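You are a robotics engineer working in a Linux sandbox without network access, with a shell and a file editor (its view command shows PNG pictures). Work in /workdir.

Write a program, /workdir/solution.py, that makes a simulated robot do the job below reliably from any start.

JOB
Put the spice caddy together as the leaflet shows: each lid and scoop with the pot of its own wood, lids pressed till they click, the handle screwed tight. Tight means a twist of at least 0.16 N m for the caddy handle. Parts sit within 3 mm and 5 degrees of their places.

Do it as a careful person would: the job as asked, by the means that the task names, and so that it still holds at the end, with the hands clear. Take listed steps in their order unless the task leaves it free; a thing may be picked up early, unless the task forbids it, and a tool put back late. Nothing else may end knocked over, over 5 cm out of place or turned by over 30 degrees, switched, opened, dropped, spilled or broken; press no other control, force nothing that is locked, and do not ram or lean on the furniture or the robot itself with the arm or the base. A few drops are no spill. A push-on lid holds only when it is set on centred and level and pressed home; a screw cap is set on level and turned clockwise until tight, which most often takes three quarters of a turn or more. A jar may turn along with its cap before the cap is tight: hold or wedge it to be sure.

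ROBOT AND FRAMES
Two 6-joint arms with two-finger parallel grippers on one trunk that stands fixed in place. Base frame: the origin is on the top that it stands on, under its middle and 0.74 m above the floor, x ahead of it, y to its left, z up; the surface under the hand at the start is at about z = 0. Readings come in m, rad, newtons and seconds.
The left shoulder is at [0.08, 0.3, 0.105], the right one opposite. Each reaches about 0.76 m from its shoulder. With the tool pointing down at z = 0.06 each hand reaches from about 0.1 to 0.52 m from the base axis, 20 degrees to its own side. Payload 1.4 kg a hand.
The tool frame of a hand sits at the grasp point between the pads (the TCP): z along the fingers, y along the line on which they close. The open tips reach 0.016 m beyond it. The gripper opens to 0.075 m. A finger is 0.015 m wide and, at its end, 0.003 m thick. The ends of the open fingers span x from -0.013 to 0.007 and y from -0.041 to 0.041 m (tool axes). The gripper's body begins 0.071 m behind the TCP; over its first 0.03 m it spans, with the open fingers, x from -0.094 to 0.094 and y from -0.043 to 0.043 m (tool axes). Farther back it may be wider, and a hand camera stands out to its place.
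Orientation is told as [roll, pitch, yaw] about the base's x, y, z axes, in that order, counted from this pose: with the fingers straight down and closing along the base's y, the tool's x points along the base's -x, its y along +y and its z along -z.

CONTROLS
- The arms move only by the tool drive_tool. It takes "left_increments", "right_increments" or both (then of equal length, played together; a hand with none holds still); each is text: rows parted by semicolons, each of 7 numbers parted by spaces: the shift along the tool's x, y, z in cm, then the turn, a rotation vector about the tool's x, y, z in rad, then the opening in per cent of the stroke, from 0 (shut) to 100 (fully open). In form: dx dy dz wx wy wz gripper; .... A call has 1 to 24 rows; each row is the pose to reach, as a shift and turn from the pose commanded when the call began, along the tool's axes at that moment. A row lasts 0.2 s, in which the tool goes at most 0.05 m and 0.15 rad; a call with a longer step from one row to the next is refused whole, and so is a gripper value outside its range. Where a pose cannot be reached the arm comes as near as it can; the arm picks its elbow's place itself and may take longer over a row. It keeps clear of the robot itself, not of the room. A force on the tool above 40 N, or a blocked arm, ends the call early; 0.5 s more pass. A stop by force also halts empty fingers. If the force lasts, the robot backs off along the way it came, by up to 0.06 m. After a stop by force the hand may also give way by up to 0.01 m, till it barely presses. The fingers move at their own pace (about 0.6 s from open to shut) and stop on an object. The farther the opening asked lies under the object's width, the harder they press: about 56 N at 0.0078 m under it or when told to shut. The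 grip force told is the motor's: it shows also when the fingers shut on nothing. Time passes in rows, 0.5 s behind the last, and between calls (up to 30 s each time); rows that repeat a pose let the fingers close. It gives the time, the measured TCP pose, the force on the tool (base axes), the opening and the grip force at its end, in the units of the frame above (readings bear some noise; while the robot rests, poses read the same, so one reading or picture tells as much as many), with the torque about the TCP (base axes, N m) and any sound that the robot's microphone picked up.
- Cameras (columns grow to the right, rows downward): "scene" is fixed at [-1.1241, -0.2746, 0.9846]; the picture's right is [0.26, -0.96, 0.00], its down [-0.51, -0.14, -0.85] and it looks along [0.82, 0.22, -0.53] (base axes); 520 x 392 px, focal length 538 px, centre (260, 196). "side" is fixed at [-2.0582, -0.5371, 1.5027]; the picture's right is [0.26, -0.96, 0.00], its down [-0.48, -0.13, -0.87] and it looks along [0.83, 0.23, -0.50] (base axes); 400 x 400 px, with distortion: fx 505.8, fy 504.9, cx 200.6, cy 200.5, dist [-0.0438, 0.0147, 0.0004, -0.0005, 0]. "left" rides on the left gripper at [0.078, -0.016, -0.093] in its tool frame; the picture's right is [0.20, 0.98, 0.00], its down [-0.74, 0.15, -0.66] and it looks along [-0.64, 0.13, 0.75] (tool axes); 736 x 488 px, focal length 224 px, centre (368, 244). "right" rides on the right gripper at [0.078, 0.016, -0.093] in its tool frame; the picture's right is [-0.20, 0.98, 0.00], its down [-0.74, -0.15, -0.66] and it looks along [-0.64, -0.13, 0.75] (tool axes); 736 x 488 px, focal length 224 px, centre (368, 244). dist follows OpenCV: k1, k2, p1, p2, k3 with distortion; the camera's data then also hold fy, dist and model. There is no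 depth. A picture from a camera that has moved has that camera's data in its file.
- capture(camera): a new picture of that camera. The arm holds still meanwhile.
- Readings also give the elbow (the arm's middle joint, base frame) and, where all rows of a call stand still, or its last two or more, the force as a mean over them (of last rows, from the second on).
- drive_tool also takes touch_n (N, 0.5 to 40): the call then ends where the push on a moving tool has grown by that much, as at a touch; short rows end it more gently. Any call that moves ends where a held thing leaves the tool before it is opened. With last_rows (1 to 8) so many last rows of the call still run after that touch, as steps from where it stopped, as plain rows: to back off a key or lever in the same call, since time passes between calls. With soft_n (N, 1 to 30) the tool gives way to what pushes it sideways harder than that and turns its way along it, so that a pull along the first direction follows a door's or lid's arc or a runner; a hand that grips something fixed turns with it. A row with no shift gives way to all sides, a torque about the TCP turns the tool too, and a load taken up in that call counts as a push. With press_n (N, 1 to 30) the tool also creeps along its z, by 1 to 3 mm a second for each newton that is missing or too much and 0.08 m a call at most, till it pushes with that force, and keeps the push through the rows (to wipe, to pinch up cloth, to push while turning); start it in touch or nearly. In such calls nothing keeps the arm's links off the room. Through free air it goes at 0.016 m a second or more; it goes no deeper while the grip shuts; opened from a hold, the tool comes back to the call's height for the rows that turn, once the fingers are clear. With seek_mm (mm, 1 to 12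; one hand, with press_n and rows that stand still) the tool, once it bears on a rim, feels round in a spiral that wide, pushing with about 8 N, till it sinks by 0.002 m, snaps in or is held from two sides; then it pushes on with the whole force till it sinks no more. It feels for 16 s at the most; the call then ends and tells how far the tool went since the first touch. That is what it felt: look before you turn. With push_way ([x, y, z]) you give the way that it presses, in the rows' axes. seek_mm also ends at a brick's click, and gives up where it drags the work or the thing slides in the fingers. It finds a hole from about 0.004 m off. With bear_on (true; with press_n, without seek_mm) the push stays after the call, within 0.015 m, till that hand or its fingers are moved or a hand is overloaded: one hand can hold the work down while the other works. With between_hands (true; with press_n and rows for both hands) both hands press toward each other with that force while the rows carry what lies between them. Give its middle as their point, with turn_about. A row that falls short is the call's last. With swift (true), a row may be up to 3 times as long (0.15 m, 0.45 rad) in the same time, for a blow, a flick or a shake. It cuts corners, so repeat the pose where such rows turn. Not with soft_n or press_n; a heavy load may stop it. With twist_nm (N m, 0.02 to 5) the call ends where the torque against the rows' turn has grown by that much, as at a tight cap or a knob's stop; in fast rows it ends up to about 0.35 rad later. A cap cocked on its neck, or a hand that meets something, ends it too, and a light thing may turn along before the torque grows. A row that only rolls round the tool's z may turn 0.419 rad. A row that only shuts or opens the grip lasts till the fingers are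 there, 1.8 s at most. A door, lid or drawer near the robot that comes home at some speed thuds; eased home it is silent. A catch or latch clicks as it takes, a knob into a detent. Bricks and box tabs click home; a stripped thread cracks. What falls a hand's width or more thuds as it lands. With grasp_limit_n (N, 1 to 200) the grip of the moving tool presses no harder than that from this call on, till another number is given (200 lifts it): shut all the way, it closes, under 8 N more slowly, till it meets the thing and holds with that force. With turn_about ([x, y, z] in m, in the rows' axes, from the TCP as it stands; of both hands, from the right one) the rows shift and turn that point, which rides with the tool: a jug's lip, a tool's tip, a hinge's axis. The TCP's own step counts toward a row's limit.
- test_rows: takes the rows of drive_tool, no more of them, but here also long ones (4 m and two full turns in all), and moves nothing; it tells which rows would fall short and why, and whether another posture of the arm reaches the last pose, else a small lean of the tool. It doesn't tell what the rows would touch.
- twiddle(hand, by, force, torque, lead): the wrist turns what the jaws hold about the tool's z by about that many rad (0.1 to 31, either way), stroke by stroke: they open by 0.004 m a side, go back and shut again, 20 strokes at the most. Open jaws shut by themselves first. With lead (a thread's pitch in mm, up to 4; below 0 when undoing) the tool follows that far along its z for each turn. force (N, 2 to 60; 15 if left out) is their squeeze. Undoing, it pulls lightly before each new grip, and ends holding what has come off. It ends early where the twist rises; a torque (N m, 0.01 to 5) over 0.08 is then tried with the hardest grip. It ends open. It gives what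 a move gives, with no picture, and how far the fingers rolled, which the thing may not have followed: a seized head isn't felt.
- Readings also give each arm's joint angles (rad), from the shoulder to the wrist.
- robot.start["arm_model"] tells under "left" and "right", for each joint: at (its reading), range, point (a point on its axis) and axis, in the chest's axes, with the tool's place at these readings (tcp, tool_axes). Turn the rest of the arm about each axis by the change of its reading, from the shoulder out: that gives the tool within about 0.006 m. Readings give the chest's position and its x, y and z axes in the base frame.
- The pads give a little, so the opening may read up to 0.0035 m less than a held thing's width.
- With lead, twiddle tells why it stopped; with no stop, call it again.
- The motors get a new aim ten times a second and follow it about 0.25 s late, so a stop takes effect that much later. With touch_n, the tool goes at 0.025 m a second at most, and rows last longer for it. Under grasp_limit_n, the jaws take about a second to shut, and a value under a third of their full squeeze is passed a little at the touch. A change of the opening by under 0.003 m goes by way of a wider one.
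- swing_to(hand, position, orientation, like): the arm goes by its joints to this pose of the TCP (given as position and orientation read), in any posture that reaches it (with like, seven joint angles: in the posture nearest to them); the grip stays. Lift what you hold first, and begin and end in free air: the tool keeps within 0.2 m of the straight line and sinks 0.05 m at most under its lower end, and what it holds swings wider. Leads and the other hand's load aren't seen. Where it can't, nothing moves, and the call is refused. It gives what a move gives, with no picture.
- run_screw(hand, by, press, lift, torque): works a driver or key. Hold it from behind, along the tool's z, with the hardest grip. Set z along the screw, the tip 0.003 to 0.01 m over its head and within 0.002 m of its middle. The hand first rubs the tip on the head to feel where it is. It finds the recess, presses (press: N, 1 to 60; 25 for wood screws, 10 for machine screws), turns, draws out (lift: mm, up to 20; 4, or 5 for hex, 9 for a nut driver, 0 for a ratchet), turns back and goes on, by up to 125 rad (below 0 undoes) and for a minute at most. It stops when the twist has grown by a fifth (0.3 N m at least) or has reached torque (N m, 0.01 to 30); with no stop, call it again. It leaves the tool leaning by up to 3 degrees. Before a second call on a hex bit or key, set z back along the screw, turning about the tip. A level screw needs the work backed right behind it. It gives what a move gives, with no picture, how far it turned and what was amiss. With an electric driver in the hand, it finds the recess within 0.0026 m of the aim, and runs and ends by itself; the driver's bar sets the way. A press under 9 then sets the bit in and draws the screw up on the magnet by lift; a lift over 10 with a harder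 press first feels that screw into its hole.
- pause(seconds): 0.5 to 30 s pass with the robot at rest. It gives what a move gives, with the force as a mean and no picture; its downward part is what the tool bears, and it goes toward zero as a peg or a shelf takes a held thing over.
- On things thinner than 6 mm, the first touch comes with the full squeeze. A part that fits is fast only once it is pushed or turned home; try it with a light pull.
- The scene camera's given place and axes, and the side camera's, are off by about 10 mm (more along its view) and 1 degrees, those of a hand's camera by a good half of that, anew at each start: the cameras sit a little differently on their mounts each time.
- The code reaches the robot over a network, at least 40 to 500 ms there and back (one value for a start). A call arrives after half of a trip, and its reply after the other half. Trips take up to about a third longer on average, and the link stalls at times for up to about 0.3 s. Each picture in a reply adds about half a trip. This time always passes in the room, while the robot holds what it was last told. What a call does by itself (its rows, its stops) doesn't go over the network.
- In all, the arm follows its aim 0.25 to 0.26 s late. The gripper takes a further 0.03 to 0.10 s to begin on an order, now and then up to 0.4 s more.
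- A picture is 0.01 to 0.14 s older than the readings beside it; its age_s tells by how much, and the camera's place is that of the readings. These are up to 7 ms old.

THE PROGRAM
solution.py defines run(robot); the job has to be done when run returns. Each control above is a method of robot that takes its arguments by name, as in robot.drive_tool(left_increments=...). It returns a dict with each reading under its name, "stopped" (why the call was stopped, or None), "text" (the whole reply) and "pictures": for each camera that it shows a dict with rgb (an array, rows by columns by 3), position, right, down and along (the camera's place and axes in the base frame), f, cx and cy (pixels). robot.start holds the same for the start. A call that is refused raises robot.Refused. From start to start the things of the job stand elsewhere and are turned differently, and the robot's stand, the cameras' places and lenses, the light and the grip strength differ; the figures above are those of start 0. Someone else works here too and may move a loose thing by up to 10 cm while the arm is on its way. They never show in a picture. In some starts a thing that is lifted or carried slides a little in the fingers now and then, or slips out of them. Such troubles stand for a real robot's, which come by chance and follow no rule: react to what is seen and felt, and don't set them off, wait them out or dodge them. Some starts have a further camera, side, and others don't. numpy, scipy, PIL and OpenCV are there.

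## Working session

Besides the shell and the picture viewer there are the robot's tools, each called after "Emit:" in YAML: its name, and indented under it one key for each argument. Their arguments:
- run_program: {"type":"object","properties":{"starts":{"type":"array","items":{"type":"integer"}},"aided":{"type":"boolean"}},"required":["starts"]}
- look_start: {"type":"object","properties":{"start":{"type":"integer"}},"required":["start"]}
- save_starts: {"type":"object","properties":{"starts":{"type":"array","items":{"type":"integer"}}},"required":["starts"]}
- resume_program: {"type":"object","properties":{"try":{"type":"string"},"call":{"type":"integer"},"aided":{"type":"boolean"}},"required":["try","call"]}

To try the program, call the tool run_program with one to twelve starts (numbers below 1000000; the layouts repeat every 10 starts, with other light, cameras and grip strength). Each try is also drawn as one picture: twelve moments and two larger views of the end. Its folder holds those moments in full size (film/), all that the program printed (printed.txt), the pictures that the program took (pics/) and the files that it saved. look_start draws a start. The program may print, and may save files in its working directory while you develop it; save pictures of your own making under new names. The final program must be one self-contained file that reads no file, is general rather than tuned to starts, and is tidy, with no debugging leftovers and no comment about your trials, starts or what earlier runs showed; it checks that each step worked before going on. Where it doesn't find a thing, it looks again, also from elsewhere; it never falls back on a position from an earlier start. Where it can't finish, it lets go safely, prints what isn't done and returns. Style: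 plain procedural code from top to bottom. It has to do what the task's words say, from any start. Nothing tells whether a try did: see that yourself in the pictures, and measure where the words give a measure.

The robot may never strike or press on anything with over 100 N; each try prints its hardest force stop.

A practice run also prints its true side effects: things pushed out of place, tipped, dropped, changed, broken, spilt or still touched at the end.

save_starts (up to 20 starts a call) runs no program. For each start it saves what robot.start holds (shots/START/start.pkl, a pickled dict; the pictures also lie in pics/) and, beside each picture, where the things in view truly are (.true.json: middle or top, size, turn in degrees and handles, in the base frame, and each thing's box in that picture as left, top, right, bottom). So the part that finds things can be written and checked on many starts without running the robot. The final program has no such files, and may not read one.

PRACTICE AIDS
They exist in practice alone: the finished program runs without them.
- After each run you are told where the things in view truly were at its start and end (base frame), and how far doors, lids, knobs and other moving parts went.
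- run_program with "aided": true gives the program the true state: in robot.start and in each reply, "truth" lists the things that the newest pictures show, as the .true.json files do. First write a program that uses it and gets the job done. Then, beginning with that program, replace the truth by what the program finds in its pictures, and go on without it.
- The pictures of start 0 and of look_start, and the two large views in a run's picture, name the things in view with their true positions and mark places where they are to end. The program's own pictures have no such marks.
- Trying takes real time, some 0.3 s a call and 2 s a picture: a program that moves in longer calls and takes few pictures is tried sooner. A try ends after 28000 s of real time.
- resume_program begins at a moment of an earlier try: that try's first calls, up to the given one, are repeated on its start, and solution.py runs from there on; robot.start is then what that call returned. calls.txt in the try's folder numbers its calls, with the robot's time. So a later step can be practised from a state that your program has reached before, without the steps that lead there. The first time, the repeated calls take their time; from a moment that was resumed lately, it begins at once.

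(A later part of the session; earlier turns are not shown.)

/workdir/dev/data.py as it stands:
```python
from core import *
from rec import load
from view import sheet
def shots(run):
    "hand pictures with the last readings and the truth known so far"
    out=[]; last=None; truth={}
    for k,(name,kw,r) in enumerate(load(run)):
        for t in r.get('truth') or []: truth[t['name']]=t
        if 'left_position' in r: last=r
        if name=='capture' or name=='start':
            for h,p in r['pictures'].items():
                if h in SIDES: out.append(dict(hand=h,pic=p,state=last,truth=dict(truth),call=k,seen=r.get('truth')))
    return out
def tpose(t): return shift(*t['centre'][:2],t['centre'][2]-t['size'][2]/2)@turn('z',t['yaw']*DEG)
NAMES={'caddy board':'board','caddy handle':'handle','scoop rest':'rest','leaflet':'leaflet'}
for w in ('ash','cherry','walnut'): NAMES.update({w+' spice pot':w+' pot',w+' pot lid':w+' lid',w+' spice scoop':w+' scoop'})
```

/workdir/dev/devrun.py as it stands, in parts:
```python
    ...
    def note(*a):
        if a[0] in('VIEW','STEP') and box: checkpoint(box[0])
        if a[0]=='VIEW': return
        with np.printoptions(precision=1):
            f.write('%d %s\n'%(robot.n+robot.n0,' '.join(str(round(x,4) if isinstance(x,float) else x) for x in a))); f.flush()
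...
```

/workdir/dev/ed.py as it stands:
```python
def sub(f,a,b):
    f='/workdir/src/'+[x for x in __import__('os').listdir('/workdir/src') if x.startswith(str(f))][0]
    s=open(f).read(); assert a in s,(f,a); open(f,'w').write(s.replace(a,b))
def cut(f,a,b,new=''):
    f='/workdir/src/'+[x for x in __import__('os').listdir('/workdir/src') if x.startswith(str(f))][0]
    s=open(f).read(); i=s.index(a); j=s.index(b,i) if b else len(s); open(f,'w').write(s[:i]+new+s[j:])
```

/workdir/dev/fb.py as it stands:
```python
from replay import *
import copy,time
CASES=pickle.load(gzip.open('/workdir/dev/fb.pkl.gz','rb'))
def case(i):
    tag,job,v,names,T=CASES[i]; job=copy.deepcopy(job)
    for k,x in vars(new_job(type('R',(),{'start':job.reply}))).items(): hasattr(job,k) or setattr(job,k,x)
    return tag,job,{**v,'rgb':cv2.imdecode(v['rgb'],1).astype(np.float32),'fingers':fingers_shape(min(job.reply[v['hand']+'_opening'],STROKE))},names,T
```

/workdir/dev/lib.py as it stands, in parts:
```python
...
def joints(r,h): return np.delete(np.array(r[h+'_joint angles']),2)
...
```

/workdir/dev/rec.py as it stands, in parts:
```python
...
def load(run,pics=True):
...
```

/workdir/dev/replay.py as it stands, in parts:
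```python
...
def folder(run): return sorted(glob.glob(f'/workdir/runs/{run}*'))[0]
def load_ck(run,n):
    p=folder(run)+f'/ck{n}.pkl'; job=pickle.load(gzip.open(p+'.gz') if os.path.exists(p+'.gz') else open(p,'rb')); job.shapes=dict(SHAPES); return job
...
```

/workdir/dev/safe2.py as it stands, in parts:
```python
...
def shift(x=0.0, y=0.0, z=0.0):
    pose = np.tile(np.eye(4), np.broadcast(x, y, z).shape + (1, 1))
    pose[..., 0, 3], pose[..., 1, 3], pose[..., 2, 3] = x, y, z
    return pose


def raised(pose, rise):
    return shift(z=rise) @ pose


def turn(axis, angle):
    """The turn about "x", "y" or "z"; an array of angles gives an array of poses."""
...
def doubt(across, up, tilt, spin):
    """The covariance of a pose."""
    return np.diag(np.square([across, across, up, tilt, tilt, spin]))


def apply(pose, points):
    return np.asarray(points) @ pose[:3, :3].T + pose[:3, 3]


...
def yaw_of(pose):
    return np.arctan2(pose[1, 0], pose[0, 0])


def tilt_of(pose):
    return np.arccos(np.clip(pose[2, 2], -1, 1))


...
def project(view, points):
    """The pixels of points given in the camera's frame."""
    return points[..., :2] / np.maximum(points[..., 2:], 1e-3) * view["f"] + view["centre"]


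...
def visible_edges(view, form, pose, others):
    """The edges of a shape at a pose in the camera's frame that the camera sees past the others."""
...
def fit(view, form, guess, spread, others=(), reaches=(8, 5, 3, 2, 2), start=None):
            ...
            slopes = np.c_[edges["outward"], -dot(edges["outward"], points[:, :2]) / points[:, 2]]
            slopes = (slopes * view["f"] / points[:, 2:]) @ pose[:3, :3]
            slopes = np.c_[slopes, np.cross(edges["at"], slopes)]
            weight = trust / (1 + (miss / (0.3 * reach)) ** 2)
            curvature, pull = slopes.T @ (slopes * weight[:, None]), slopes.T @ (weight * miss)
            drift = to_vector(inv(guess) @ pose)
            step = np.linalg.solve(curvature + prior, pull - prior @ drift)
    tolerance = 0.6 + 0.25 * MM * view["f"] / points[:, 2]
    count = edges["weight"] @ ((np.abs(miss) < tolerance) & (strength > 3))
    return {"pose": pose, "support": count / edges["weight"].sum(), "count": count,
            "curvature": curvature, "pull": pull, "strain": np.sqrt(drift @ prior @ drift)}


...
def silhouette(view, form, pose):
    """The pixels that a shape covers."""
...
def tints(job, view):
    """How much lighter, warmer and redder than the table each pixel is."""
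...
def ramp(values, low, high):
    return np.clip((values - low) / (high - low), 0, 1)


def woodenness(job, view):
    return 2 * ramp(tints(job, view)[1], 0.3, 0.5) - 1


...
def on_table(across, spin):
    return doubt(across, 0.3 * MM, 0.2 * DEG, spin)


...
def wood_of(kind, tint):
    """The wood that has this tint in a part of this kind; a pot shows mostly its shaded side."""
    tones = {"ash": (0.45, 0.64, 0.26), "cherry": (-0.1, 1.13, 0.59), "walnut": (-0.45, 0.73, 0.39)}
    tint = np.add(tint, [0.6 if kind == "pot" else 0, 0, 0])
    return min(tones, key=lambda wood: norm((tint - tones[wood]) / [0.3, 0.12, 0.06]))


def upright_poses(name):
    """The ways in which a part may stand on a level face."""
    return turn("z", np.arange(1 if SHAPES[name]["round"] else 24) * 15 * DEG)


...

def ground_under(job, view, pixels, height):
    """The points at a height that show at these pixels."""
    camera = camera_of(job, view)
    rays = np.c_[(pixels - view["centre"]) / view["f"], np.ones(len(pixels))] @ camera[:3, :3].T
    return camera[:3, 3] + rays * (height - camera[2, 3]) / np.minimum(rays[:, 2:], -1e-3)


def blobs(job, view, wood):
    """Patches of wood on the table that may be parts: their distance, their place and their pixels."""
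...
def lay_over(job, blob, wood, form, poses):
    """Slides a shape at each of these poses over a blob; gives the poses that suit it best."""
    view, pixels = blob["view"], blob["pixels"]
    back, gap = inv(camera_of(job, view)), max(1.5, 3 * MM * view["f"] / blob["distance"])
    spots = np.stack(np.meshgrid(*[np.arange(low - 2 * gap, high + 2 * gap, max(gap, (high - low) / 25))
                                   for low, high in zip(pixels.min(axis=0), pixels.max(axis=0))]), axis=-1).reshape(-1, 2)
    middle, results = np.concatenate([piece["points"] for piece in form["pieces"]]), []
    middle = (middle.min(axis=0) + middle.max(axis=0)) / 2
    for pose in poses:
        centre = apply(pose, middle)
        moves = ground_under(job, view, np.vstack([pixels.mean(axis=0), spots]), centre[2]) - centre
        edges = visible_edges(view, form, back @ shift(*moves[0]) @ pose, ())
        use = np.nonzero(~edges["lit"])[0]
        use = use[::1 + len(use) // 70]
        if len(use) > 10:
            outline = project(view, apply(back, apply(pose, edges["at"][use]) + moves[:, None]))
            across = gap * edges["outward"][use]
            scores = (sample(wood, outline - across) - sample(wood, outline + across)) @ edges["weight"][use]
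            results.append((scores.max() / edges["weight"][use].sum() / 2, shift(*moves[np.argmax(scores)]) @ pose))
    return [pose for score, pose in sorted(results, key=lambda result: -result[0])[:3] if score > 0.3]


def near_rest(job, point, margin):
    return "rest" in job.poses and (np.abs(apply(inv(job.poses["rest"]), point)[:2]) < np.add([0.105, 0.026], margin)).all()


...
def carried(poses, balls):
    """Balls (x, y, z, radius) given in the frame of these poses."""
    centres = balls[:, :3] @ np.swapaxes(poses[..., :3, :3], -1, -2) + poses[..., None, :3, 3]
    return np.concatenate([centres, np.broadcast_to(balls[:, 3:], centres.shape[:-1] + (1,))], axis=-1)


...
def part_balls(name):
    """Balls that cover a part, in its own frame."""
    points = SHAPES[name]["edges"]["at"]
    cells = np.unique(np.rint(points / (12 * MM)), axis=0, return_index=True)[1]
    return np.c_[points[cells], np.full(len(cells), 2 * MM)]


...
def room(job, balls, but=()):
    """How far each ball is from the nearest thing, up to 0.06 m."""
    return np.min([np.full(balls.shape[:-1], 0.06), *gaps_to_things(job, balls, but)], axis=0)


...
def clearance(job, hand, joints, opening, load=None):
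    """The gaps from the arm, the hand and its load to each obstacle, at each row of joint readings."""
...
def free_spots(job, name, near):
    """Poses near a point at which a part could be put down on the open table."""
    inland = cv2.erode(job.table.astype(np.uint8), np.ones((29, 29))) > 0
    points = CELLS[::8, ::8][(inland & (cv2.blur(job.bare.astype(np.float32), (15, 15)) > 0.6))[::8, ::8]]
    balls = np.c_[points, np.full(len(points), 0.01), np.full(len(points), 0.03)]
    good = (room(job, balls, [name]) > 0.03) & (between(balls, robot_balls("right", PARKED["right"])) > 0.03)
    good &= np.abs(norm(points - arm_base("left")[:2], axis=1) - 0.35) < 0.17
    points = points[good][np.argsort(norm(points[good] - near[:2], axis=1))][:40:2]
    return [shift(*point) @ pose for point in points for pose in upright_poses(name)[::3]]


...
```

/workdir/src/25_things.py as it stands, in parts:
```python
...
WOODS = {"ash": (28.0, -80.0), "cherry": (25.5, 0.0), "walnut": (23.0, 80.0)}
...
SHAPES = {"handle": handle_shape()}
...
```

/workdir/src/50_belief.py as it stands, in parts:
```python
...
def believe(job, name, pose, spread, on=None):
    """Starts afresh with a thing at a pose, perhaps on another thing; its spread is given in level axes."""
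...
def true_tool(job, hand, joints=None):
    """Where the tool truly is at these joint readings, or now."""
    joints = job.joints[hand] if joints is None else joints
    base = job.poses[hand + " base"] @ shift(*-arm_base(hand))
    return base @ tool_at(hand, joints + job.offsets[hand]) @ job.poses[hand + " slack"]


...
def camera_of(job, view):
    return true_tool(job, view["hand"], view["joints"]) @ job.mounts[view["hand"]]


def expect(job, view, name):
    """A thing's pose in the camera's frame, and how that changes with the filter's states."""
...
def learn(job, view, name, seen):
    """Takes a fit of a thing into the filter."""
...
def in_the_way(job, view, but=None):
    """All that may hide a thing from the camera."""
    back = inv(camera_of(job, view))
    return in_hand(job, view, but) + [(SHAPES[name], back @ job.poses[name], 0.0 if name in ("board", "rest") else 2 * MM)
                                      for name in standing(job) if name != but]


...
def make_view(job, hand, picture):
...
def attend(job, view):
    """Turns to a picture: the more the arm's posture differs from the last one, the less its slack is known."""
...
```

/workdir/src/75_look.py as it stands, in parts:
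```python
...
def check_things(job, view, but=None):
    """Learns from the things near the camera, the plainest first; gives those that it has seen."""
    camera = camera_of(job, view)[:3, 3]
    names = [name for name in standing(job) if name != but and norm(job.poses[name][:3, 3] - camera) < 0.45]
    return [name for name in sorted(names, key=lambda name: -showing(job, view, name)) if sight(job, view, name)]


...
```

```bash
cd /workdir/dev; export OMP_NUM_THREADS=1 OPENBLAS_NUM_THREADS=1; python - <<'E'
from fb import *
rows=[]
for i in [0,3,6,119,11,105,109,43]:
    tag,job,v,names,T=case(i); back=inv(camera_of(job,v)); m=silhouette(v,SHAPES['board'],back@job.poses['board'])
    for f,p,_ in in_the_way(job,v,'board'):
        if f.get('kind') not in('leaflet','rest'): m&=cv2.dilate(silhouette(v,f,p).astype(np.uint8),np.ones((5,5)))==0
    t=np.dstack(tints(job,v)); oak=np.median(t[m],0); d=t-oak; print(tag,oak)
    y,x=np.nonzero(m); c=np.array([x.min()+x.max(),y.min()+y.max()])/2; s=230/max(np.ptp(x),np.ptp(y)); M=np.array([[s,0,120-s*c[0]],[0,s,120-s*c[1]]])
    W=lambda im:cv2.warpAffine(np.clip(im,0,255).astype(np.uint8),M,(240,240))
    g=lambda a,k:W(np.dstack([128+a*k*m]*3))
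    rows.append(np.hstack([W(v['rgb']),g(d[...,1],400),g(d[...,2]-.39*d[...,1],1000)]))
im=np.vstack([np.hstack(rows[i:i+2]) for i in range(0,8,2)]); cv2.imwrite('../pics/m.png',im[...,::-1])
E
```

```text
470:553 [0.01   0.9765 0.426 ]
473:457 [-0.1869  1.0088  0.4441]
476:485 [0.1729 0.842  0.3732]
8102:518 [-0.1074  0.99    0.4314]
681:45 [0.0143 0.8553 0.379 ]
689:85 [-0.0473  1.0375  0.4473]
689:130 [-0.0289  0.9236  0.4023]
682:206 [-0.0054  0.9343  0.3977]
```

View /workdir/pics/m.png

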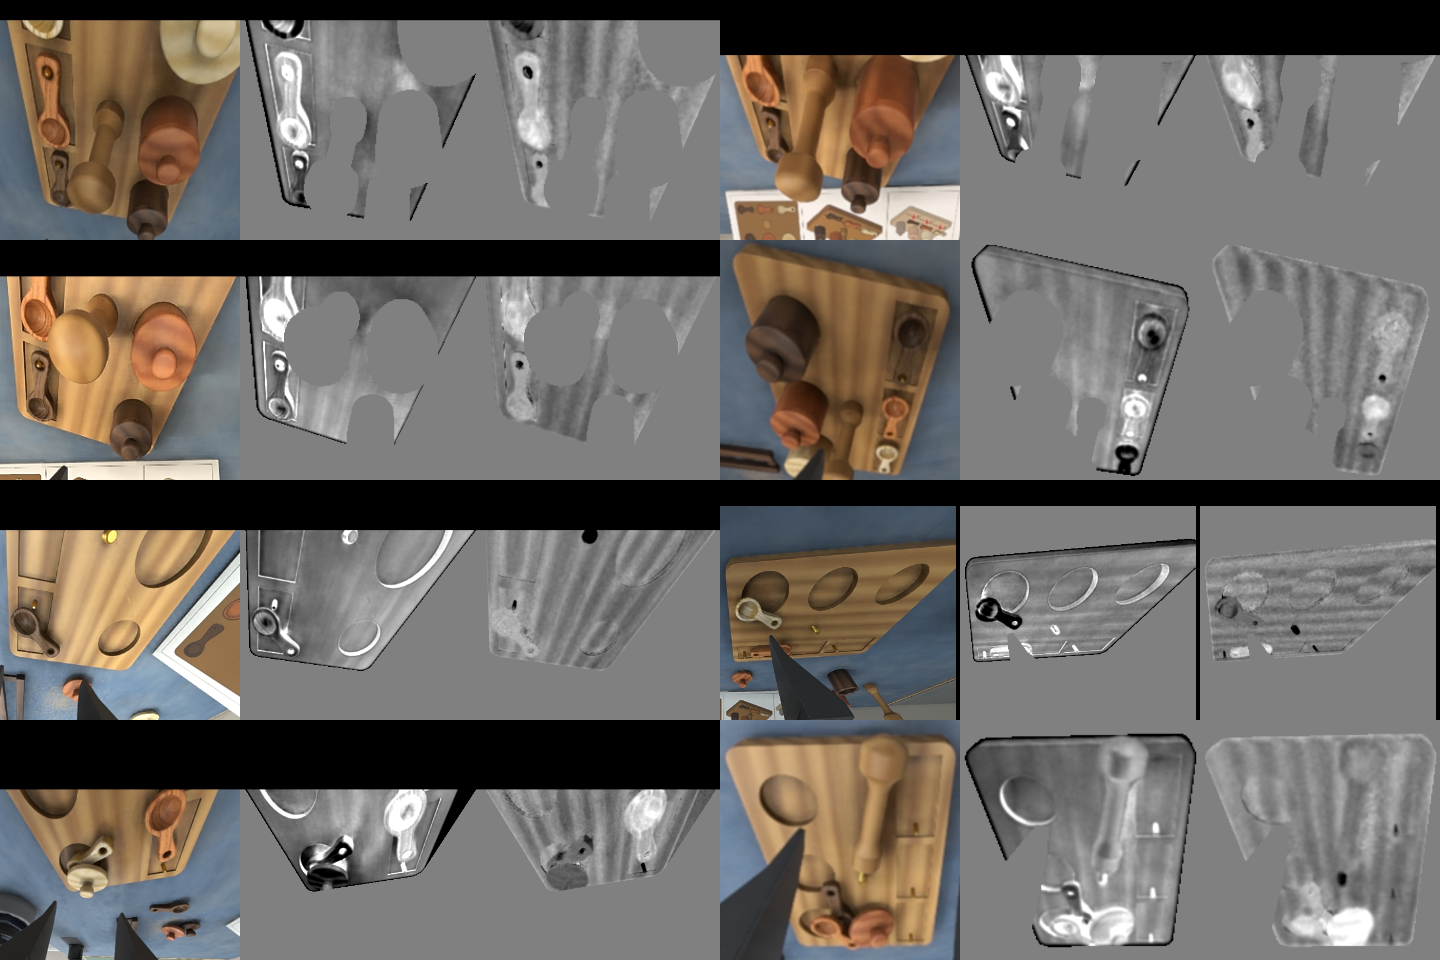

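```bash
cd /workdir/dev; export OMP_NUM_THREADS=1 OPENBLAS_NUM_THREADS=1; python - <<'E'
from fb import *
S={k:[] for k in ['oak','ash','cherry','walnut']}
for i in [0,1,2,3,4,5,6,7,8,9,118,119,120,121]:
    tag,job,v,names,T=case(i); back=inv(camera_of(job,v)); m=silhouette(v,SHAPES['board'],back@job.poses['board']); m=cv2.erode(m.astype(np.uint8),np.ones((7,7)))>0; free=np.ones(m.shape,bool)
    for f,p,_ in in_the_way(job,v,'board'):
        if f.get('kind') not in('leaflet','rest'): free&=cv2.dilate(silhouette(v,f,p).astype(np.uint8),np.ones((5,5)))==0
    m&=free; t=np.dstack(tints(job,v)); oak=np.median(t[m],0); d=t-oak
    for w in WOODS:
        s=silhouette(v,SHAPES[w+' scoop'],back@job.poses['board']@PLACES[w+' scoop']).astype(np.uint8); m&=cv2.dilate(s,np.ones((5,5)))==0
        x=d[(cv2.erode(s,np.ones((3,3)))>0)&free]
        if len(x)>50: S[w].append(x[np.random.choice(len(x),300)])
    S['oak'].append(d[m][np.random.choice(m.sum(),1500)])
S={k:np.vstack(x) for k,x in S.items()}
for k,x in S.items(): print(k,len(x),np.median(x,0),x.std(0))
C=np.cov(S['oak'].T); w,V=np.linalg.eigh(C); print(np.sqrt(w),V.T)
for k in WOODS:
    a=np.linalg.solve(C+np.cov(S[k].T),S[k].mean(0)-S['oak'].mean(0)); a/=a@np.median(S[k],0); print(k,a,np.percentile(S['oak']@a,[50,90,97,99]),np.percentile(S[k]@a,[5,15,30,50]))
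for k,x in S.items(): print(k,np.percentile(norm(x@V/np.sqrt(w),axis=1),[5,15,30,50,90,97]))
E
```

```text
oak 21000 [ 0.0311 -0.0031 -0.0036] [0.2313 0.0733 0.0407]
ash 3000 [ 0.2751 -0.244  -0.1303] [0.3081 0.2293 0.073 ]
cherry 3900 [-0.1422  0.2757  0.1806] [0.3291 0.1875 0.0749]
walnut 3600 [-0.449  -0.0835  0.0081] [0.3576 0.2137 0.0627]
[0.0197 0.0706 0.2348] [[ 0.0452 -0.3825  0.9229]
 [ 0.1751  0.9125  0.3696]
 [-0.9835  0.1449  0.1083]]
ash [ -0.6693   3.4336 -15.5142] [0.0348 0.359  0.8571 1.9815] [0.5334 0.8054 0.9027 0.9856]
cherry [ 0.8587 -0.6166  7.1544] [0.0063 0.1455 0.2225 0.2865] [0.5764 0.8003 0.8976 0.9955]
walnut [-1.6723 -2.7557  2.3688] [-0.0554  0.566   0.8847  1.1514] [0.3324 0.614  0.7757 0.9894]
oak [0.4703 0.6844 0.9013 1.1898 2.5595 3.9607]
ash [2.3486 2.7755 3.374  4.2111 6.1722 7.0986]
cherry [ 3.3426  4.125   4.5864  5.2811  8.0148 10.3639]
walnut [2.0315 2.6665 3.1335 3.6123 5.9164 8.6983]
```

```bash
cd /workdir/dev; for r in 022_start53 024_start71 026_start82 026_start86; do echo $r; awk '/plan/{s=$3" "$4; g=$5$6} /held wide/{printf "   %s %s %s",$1,s,g; $1=$2=$3=""; print} /left the tool/&&/SETBACK/{print "   DROP",$1,s,g}' ../runs/$r/notes.txt | cut -c1-90; done; echo; cat ../runs/02[2468]*/notes.txt | awk '/plan/{s=$4} /held wide/{gsub(/[][]/,""); d=sqrt($6*$6+$7*$7+$8*$8); n[s]++; if(d>3){k[s]++}} END{for(x in n)print x,n[x],k[x]}'; grep -B3 "left the tool" ../runs/0{22_start53,24_start71,26_start82,26_start86}/notes.txt | grep -v SETBACK | cut -c19-150
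```

```text
022_start53
   36 handle left 8direct   1.0 104 [-0.5 0.9 0.3 0.3 0.5 0. ]
   185 ash pot left9   0.89 64 [-1.1 0. 0.7 0.1 0.3 -0.3]
   190 ash pot left9   0.76 56 [-0.7 0. -0.3 0. 0.7 -0.4]
   209 cherry pot left23   0.89 66 [-1.2 0.4 0.8 -0.2 -1.2 0.6]
   227 cherry pot left5   0.9 113 [-0. 0.4 0.6 0.2 0.3 0.1]
   251 walnut pot left6   0.95 106 [-0.8 0. 1. 0.1 0.2 0.1]
   259 walnut pot left6   0.77 88 [-0.1 -0.1 0.1 0. -0.1 0.1]
   279 ash lid left6   0.98 71 [ 0.2 -0.3 -0.4 0.4 -1.4 -0.1]
   318 cherry lid left2   1.0 47 [ 0.2 0. -0.3 -0.1 1. 0. ]
   320 cherry lid left2   0.91 42 [ 0.7 0.5 -0.9 0.3 4.2 0. ]
   346 walnut lid left7   0.95 58 [ 0.8 0. 0.9 2.6 -0.1 0.1]
   373 ash scoop right4   0.76 49 [ 5. -0.5 0.3 -0.3 0.5 -1.5]
   DROP 375 ash scoop right4
   393 ash scoop left6   0.81 41 [ 4.8 -0.1 1.7 0.1 3.2 0.6]
   DROP 394 ash scoop left6
   410 ash scoop left6   0.74 38 [ 3.5 -0. 3. -0.6 1. 1.2]
   412 ash scoop left6   0.71 40 [ 1. -0.2 5. -1. -9.8 0.1]
   415 ash scoop left6   0.73 38 [-0.2 -0.1 0.1 -1.3 -0.1 0.5]
   434 cherry scoop left5   0.81 47 [ 6.6 -0.2 2. 0.1 0.5 0.2]
   436 cherry scoop left5   0.64 40 [ 0.7 0.5 2.6 -0.2 -5.4 0.8]
   439 cherry scoop left5   0.7 40 [ 1. 0.3 -0.6 0.3 -1. -0.1]
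   442 cherry scoop left5   0.66 37 [ 1.1 0.2 -0.6 0.1 -0.8 -0.1]
   446 cherry scoop left5   0.63 39 [ 2.3 -0.3 3.3 0.2 -9.3 -0.9]
   473 cherry scoop left31   0.86 19 [-0. 0.3 0.4 1. -1.6 -0.1]
   491 cherry scoop left15   0.86 105 [-0.5 -0.2 1.1 2.9 1.4 2.4]
   523 walnut scoop left5   0.89 51 [ 3.1 -0.1 2. 0.2 3.3 -0.5]
   525 walnut scoop left5   0.8 45 [-0.5 0.3 0.3 -0. 0.9 1.1]
   528 walnut scoop left5   0.75 43 [-0.1 -0.1 -0.2 -0. 0.6 -0.2]
024_start71
   36 handle left 5direct   0.99 94 [-0. 1. -0.4 0.2 0.4 -0.1]
   185 ash pot left4   0.97 122 [ 0.2 -0. -0.2 -0.3 0.1 -0. ]
   209 cherry pot left16   0.9 111 [ 0. 0.5 0.6 1.8 -0.4 0.6]
   233 walnut pot left5   0.95 120 [-0. 0. 0.2 0.4 -0.2 -0.1]
   257 ash lid left8   0.93 65 [ 0.4 -0.3 -0.1 -0.1 0.8 -0. ]
   287 cherry lid left5   1.0 56 [ 0. -0.3 0.7 -0.2 1.3 -0.1]
   322 walnut lid right7   0.99 69 [-0.3 -0.4 0.2 -0.2 0.5 0. ]
   346 walnut lid left6   0.98 62 [ 0.1 0.3 -0.2 0.7 0.4 0. ]
   373 ash scoop left38   0.82 47 [-0.5 -0. 0.7 0.5 0.9 -0. ]
   375 ash scoop left38   0.73 42 [-0.4 0. 0.3 0.7 0.2 0.1]
   378 ash scoop left38   0.64 36 [-0.5 0.1 0.5 0.7 0.4 -0.1]
   DROP 397 cherry scoop right4
   413 cherry scoop right5   0.92 97 [ 0. -0.5 0.9 -1.8 0.4 0.4]
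   433 cherry scoop left14   0.99 122 [-0.2 0.1 0.1 -2. 0.2 -1.1]
   457 walnut scoop left4   0.88 98 [ 0.1 0.3 1.1 3. 0.7 -0.7]
   DROP 475 walnut scoop left15
   491 walnut scoop left16   0.84 105 [-0.5 0.1 0.7 1. -0.1 0.4]
026_start82
   DROP 75  
026_start86
   DROP 76  

left 24 1
lid 80 
pot 87 6
scoop 149 16
3/notes.txt-373    held tight 0.22 16 [ 0.2 -0.   0.2 -0.  -0.3  0. ]
3/notes.txt-373    held wide 0.76 49 [ 5.  -0.5  0.3 -0.3  0.5 -1.5]
3/notes.txt-373 travel right 2 [ 25.   4. 119.  55.  89.  65.]
3/notes.txt:375 drive r 26  miss [0.8 1.7 2.4] F [0.0, -0.1, 0.4] 0.0 stopped in row 2 (right hand): the held thing left the tool; t

3/notes.txt-393    held tight 0.11 7 [ 0.3  0.   0.3  0.  -0.6  0. ]
3/notes.txt-393    held wide 0.81 41 [ 4.8 -0.1  1.7  0.1  3.2  0.6]
3/notes.txt-393 travel left 3 [  2.   8. 107.  58.  69. -64.]
3/notes.txt:394 drive l 18  miss [ -58.8 -231.2   49.3] F [-2.6, 3.3, -2.0] 0.0 stopped in row 8 (left hand): the held thing left th

1/notes.txt-395 gripped cherry scoop 0.0143 0.015 54.9
1/notes.txt-396 drive r 5  miss [-0.5 -1.2 -3. ] F [0.3, 0.8, -1.0] 0.0  
1/notes.txt-396 lift [-0.12, 0.34, -1.78]
1/notes.txt:397 drive r 5  miss [  0.1  -1.  -24.5] F [0.7, -0.3, 0.5] 0.0 stopped in row 1 (right hand): the held thing left the to

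1/notes.txt-473 gripped walnut scoop 0.0278 0.03 54.5
1/notes.txt-474 drive l 5  miss [-0.8  2.1 -0.8] F [0.9, 0.3, -0.7] 0.0278  
1/notes.txt-474 lift [0.75, 0.31, -2.12]
1/notes.txt:475 drive l 5  miss [ 0.3 -0.1 -0.4] F [0.4, -0.1, -0.7] 0.0 stopped in row 5 (left hand): the held thing left the tool;

2/notes.txt-73 gripped ash scoop 0.028 0.03 50.0
2/notes.txt-74 drive r 5  miss [-0.5  0.2 -1.8] F [0.2, -0.6, -0.8] 0.0  
2/notes.txt-74 lift [0.0, -0.35, -1.73]
2/notes.txt:75 drive r 5  miss [ -4.6  -0.9 -23. ] F [0.4, 0.0, 0.5] 0.0 stopped in row 1 (right hand): the held thing left the tool

6/notes.txt-74 lift [-0.53, -0.35, -1.36]
6/notes.txt-75 drive l 5  miss [-0.5 -0.3 -0.5] F [-0.5, -1.1, -1.0] 0.028  
6/notes.txt-75 travel left 2 [ 44. -26. 129.  64. 114.  62.]
6/notes.txt:76 drive l 10  miss [-12.5 -99.2   7.1] F [-0.3, 2.1, -2.2] 0.0 stopped in row 7 (left hand): the held thing left the to
```

```bash
cd /workdir/dev; export OMP_NUM_THREADS=1 OPENBLAS_NUM_THREADS=1; cat ../runs/027_start102/pics/571_left.json; ls ../runs/027_start102/pics | grep png | sed -n 96,108p | tr '\n' ' '; cat >> replay.py <<'E'
def pic_view(job,run,tag,opening=STROKE):
    "a view from the pictures of a run without a log"
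    import json; f=folder(run)+'/pics/'+tag; h=tag.split('_')[1]; p=json.load(open(f+'.json')); p=p.get('camera',p) if isinstance(p.get('camera'),dict) else p
    job.reply={**job.reply,h+'_opening':opening}
    return make_view(job,h,{**p,'rgb':cv2.imread(f+'.png')[...,::-1]})
E
python - <<'E'
from replay import *
job=load_ck('028_start102',518)
for t in ['564_left','567_left','571_left','574_left','579_left']:
    v=pic_view(job,'027_start102',t,.05); print(t,(v['joints']/DEG).round(),true_tool(job,'left',v['joints'])[:3,3],clearance(job,'left',v['joints'][None],.05).round(3)[0,:8])
E
```

```text
{"position": [0.1168, 0.2295, 0.1824], "right": [0.216, 0.9764, 0.0061], "down": [0.7488, -0.1696, 0.6408], "along": [0.6266, -0.1337, -0.7677], "f": 224.1, "cx": 368.0, "cy": 244.0, "age_s": 0.035}558_right.png 560_right.png 564_left.png 567_left.png 571_left.png 574_left.png 579_left.png 583_left.png 585_left.png 588_right.png 592_left.png 594_left.png 596_left.png 564_left [ -1. -20. 127.  74.  90.  45.] [0.1978 0.2713 0.1005] [0.085 0.047 0.213 0.06  0.06  0.06  0.06  0.06 ]
567_left [ 35. -26. 121.  82.  82. -54.] [0.1758 0.2268 0.1402] [0.124 0.047 0.224 0.06  0.06  0.06  0.06  0.06 ]
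571_left [ 31. -14. 126.  69.  90.   7.] [0.1844 0.2122 0.088 ] [0.072 0.013 0.222 0.052 0.06  0.06  0.012 0.06 ]
574_left [ 29. -15. 130.  64.  87.   6.] [0.186  0.2101 0.0714] [0.054 0.001 0.223 0.035 0.06  0.06  0.009 0.06 ]
579_left [ 29. -15. 127.  69.  90.   7.] [0.1835 0.2176 0.0857] [0.07  0.009 0.222 0.05  0.06  0.06  0.014 0.06 ]
```

```bash
cd /workdir/dev; export OMP_NUM_THREADS=1 OPENBLAS_NUM_THREADS=1; python - <<'E'
from ed import *
# fit: share of the rims borne out
sub(40,'''    count = edges["weight"] @ ((np.abs(miss) < tolerance) & (strength > 3))
    return {"pose": pose, "support": count / edges["weight"].sum(), "count": count,
            "curvature": curvature, "pull": pull, "strain": np.sqrt(drift @ prior @ drift)}''',
'''    met = edges["weight"] * ((np.abs(miss) < tolerance) & (strength > 3))
    return {"pose": pose, "support": met.sum() / edges["weight"].sum(), "count": met.sum(),
            "rim support": (met @ edges["lit"] + 3) / (edges["weight"] @ edges["lit"] + 3),
            "curvature": curvature, "pull": pull, "strain": np.sqrt(drift @ prior @ drift)}''')
open('/workdir/src/25_things.py','a').write('''
# The angles about its own y at which a fallen part may lie; for each, those at which it is let go so that it drops upright, or nearer to that.
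RIGHTING = {"handle": {88: (0,)}, "pot": {90: (0, 20), 180: (110,)}, "lid": {127: (20, 50), 180: (115,)}, "scoop": {183: (70, 85)}}


def corners_of(form):
    return np.concatenate([piece["points"] for piece in form["pieces"]])


def resting_poses(name, angle=0):
    """The poses of a part on a level face, turned about its own y by so many degrees, at all headings."""
    pose = turn("y", angle * DEG)
    points = apply(pose, corners_of(SHAPES[name]))
    headings = np.arange(1 if SHAPES[name]["round"] and angle % 180 == 0 else 24) * 15 * DEG
    return turn("z", headings) @ shift(-(points[:, 0].min() + points[:, 0].max()) / 2, 0, -points[:, 2].min()) @ pose


def lie_of(name, pose):
    """The angle at which a part lies: zero if it is upright, though it may lean."""
    return min([0, *RIGHTING[SHAPES[name]["kind"]]], key=lambda angle: abs(angle * DEG - tilt_of(pose)))
''')
cut(60,'def upright_poses','def ground_under','''def unlike_oak(job, view, board):
    """How unlike the board's each pixel's tint is, shading and grain aside."""
    light, warm, red = (tint - np.median(tint[board]) for tint in tints(job, view))
    return 2 * ramp(norm([light / 0.25, (warm + 0.15 * light) / 0.07, (red - 0.41 * warm + 0.05 * light) / 0.02], axis=0), 2, 3.2) - 1


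def unexplained(job, view, fallen=False, rails=False):
    """How wooden each pixel is; zero where a known thing or the hand shows.

    With fallen, other woods count on the board too. Light woods count on the scoop rest unless its rails are left out.
    """
    wood, square = woodenness(job, view), np.ones((5, 5))
    known, board = np.zeros((2,) + wood.shape, bool)
    for form, pose, _ in in_the_way(job, view):
        mask = silhouette(view, form, pose).astype(np.uint8)
        covered = cv2.dilate(mask, square) > 0
        if form["kind"] == "board":
            wood[covered], board = 0, cv2.erode(mask, square) > 0
        else:
            known |= covered & (tints(job, view)[0] < -0.25 if form["kind"] == "rest" and not rails else True)
    if fallen and np.sum(board & ~known) > 500:
        wood[board] = unlike_oak(job, view, board & ~known)[board]
    wood[known] = 0
    return wood


''')
sub(60,'''    middle, results = np.concatenate([piece["points"] for piece in form["pieces"]]), []
    middle = (middle.min(axis=0) + middle.max(axis=0)) / 2
''','''    middle, results = (corners_of(form).min(axis=0) + corners_of(form).max(axis=0)) / 2, []
''')
cut(60,'def near_rest',None,'''def is_near(job, support, point, margin):
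    """Whether a point is over the board or the scoop rest, or within a margin of it."""
    extent = np.abs(corners_of(SHAPES[support])[:, :2]).max(axis=0)
    return support in job.poses and (np.abs(apply(inv(job.poses[support]), point)[:2]) < extent + margin).all()


def resting_doubt(job, pose, across, spin):
    """The doubt of a resting part's pose; one that touches the board or the scoop rest may lean."""
    if is_near(job, "rest", pose[:3, 3], 0.03) or is_near(job, "board", pose[:3, 3], 0.02):
        return doubt(across, 4 * MM, 12 * DEG, spin)
    return doubt(across, 0.3 * MM, (3 if tilt_of(pose) > 1 else 0.2) * DEG, spin)


def likely_poses(job, blob, wood, name, fallen):
    """The poses in which a part may make a blob: upright on the table or the rest; if fallen, any way up and on the board too."""
    form, poses = SHAPES[name], []
    for angle in [0] + list(RIGHTING[form["kind"]]) * fallen:
        flat = resting_poses(name, angle)
        poses += [pose for pose in lay_over(job, blob, wood, form, flat) if not is_near(job, "board", pose[:3, 3], -0.01)]
        for support, height in [("rest", 14)] * (fallen or form["kind"] == "scoop") + [("board", 19)] * fallen:
            if is_near(job, support, blob["foot"], 0.05):
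                poses += [pose for pose in lay_over(job, blob, wood, form, raised(flat, height * MM))
                          if is_near(job, support, pose[:3, 3], 0.01)]
        if form["kind"] == "scoop" and is_near(job, "rest", blob["foot"], 0.05):
            for roll in (-25, 25):
                poses += lay_over(job, blob, wood, form, raised(flat @ turn("x", roll * DEG), 2 * MM))
    return poses


def rate(job, view, wood, name, seen):
    """How well a fit of a part explains a picture: by its edges, by its wood and by being where a part can be."""
    form, pose = SHAPES[name], camera_of(job, view) @ seen["pose"]
    covered = silhouette(view, form, seen["pose"]).astype(np.uint8)
    inner = (cv2.erode(covered, np.ones((3, 3))) > 0) & (wood != 0)
    if seen["count"] < 15 or inner.sum() < 20 or seen["strain"] > 5:
        return 0.0
    around = cv2.dilate(covered, np.ones((9, 9))) > cv2.dilate(covered, np.ones((3, 3)))
    whole = visible_edges(dict(view, centre=view["centre"] - project(view, seen["pose"][:3, 3]) + view["centre"]), form, seen["pose"], ())
    overlap = -room(job, carried(pose, part_balls(name)), [other for other in THINGS if other not in job.poses]).min()
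    tint = [np.median(tint[inner]) for tint in tints(job, view)]
    seen["parts"] = dict(s=seen["support"], r=seen["rim support"], i=np.mean(wood[inner] > 0), a=np.mean(wood[around] > 0), v=seen["count"] / seen["support"] / max(1, whole["weight"].sum()), o=overlap / MM, n=seen["count"], t=np.round(tint, 2), lie=lie_of(name, pose), z=pose[2, 3] / MM)
    if name != "handle" and not name.startswith(wood_of(form["kind"], tint)):
        return 0.0
    return (seen["support"] * np.mean(wood[inner] > 0) * (1 - np.mean(wood[around] > 0) / 2)
            - 0.2 * ramp(overlap, 5 * MM, 10 * MM))


def try_part(job, blob, woods, name, fallen):
    """How well a part explains a blob, at the pose that does so best."""
    view, best = blob["view"], {"score": 0.0}
    others = in_the_way(job, view)
    for pose in likely_poses(job, blob, woods[0], name, fallen):
        believe(job, name, pose, resting_doubt(job, pose, 0.01, 12 * DEG))
        guess, slopes = expect(job, view, name)
        seen = fit(view, SHAPES[name], guess, slopes @ job.doubt @ slopes.T + SHAPE_DOUBT, others, (6, 4, 3, 3, 2, 2))
        del job.poses[name]
        score = rate(job, view, woods[1], name, seen)
        TRIALS.append((name, score, camera_of(job, view) @ seen["pose"], seen.get("parts"), blob["distance"]))
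        if score > best["score"]:
            best = {"score": score, "name": name, "pose": pose, "seen": seen}
    return best


TRIALS = []


def find_parts(job, views, names, least, fallen=False):
    """Looks for these parts wherever the pictures show wood that nothing known explains; gives what stays unexplained."""
    left_over = []
    found = [blob for view in views for blob in blobs(job, view, unexplained(job, view, fallen))]
    for blob in sorted(found, key=lambda blob: blob["distance"]):
        missing, view = [name for name in names if name not in job.poses], blob["view"]
        woods = [unexplained(job, view, fallen, rails) for rails in (False, True)]
        if not missing or np.mean(woods[0][tuple(blob["pixels"][:, ::-1].T)] > 0) < 0.4:
            continue
        attend(job, view)
        best = max((try_part(job, blob, woods, name, fallen) for name in missing), key=lambda trial: trial["score"])
        if best["score"] >= least:
            name, pose = best["name"], best["pose"]
            believe(job, name, pose, resting_doubt(job, pose, 0.01, 12 * DEG))
            learn(job, view, name, best["seen"])
            note("found", name, round(best["score"], 2), round(blob["distance"], 2), lie_of(name, pose))
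        else:
            left_over.append(blob["foot"])
            note("blob", blob["foot"][:2] * 100, round(blob["distance"], 2), best.get("name"), round(best["score"], 2))
    return left_over
''')
sub(80,'upright_poses(name)[::3]','resting_poses(name)[::3]')
E
python - <<'E'
from fb import *
# add the upside-down scoop of 027_start107
job=load_ck('028_start107',max(int(f.split('ck')[-1].split('.')[0]) for f in glob.glob('/workdir/runs/028_start107/ck*'))); del job.shapes
j0=load_ck('028_start107',24)
for w in WOODS:
    n=w+' scoop'; job.fitted.remove(n); believe(job,n,j0.poses[n],on_table(.002,.03))
del job.poses['ash scoop']; believe(job,'board',shift(-.001,.001)@job.poses['board'],on_table(.003,.02))
C=[c for c in CASES if not c[0].startswith('7107')]
for t,o in [('746_left',.045),('750_left',STROKE),('752_left',STROKE),('754_left',STROKE),('765_left',STROKE),('779_right',STROKE),('793_right',STROKE)]:
    j=copy.deepcopy(job); v=pic_view(j,'027_start107',t,o); j.joints[v['hand']]=v['joints']; attend(j,v); print(t,check_things(j,v))
    C.append(('7107:'+t,j,{**{k:x for k,x in v.items() if k not in('tints','fingers')},'rgb':cv2.imencode('.png',v['rgb'].astype(np.uint8))[1]},['ash scoop'],{'ash scoop':{'centre':[.081,.091,.007],'yaw':174,'tilt':177}}))
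pickle.dump(C,gzip.open('fb.pkl.gz','wb',compresslevel=1)); print(len(C))
E
cat > fb1.py <<'E'
"all trials of the finder on the bench cases"
from fb import *
R=[]
for i in range(len(CASES)):
    tag,job,v,names,T=case(i)
    if len(names)==1 and i<118 and i%2==0 and 'scoop' not in names[0]: continue
    TRIALS.clear(); t0=time.time(); find_parts(job,[v],names,9,True); R.append((i,tag,names,{n:T[n] for n in names},list(TRIALS),time.time()-t0))
pickle.dump(R,open('fb1.pkl','wb'))
E
time python fb1.py; cat > fb2.py <<'E'
from data import *
import pickle,sys
R=pickle.load(open('fb1.pkl','rb'))
def mid(n,P): c=corners_of(SHAPES[n]); return apply(P,(c.min(0)+c.max(0))/2)
def ok(n,P,t): return norm(mid(n,P)-t['centre'])<.018 and abs(tilt_of(P)/DEG-t['tilt'])<25 and ('scoop' not in n or abs((yaw_of(P)/DEG-t['yaw']+180)%360-180)<20 or t['tilt']>100)
f=lambda t:'-' if t is None else '%.2f s%.2f r%.2f i%.2f a%.2f v%.2f o%2.0f n%3.0f L%d'%(t[1],*[t[3][k] for k in 's r i a v o n lie'.split()])
if __name__=='__main__':
  for i,tag,names,T,tr,dt in R:
    for n in names:
        if sys.argv[1] not in n: continue
        c=[t for t in tr if t[0]==n and t[3]]; g=max([t for t in c if ok(n,t[2],T[n])],key=lambda t:(t[1],t[3]['s']),default=None); b=max([t for t in c if not ok(n,t[2],T[n])],key=lambda t:t[1],default=None)
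        print(i,n[0],'%2.0f'%(T[n]['centre'][2]*1e3),T[n]['tilt'],'|',f(g),'|',f(b) if b and b[1]>.45 else '')
E
python fb2.py scoop
```

```text
746_left ['rest', 'walnut scoop', 'cherry scoop']
750_left ['board', 'rest', 'walnut scoop']
752_left ['board', 'handle', 'walnut lid']
754_left ['rest', 'cherry scoop', 'board']
765_left ['board']
779_right []
793_right ['rest', 'cherry scoop', 'board']
129
Still running in the background as job /tmp/bash_jobs.1000/29e22615b1da (pid 7717).
```

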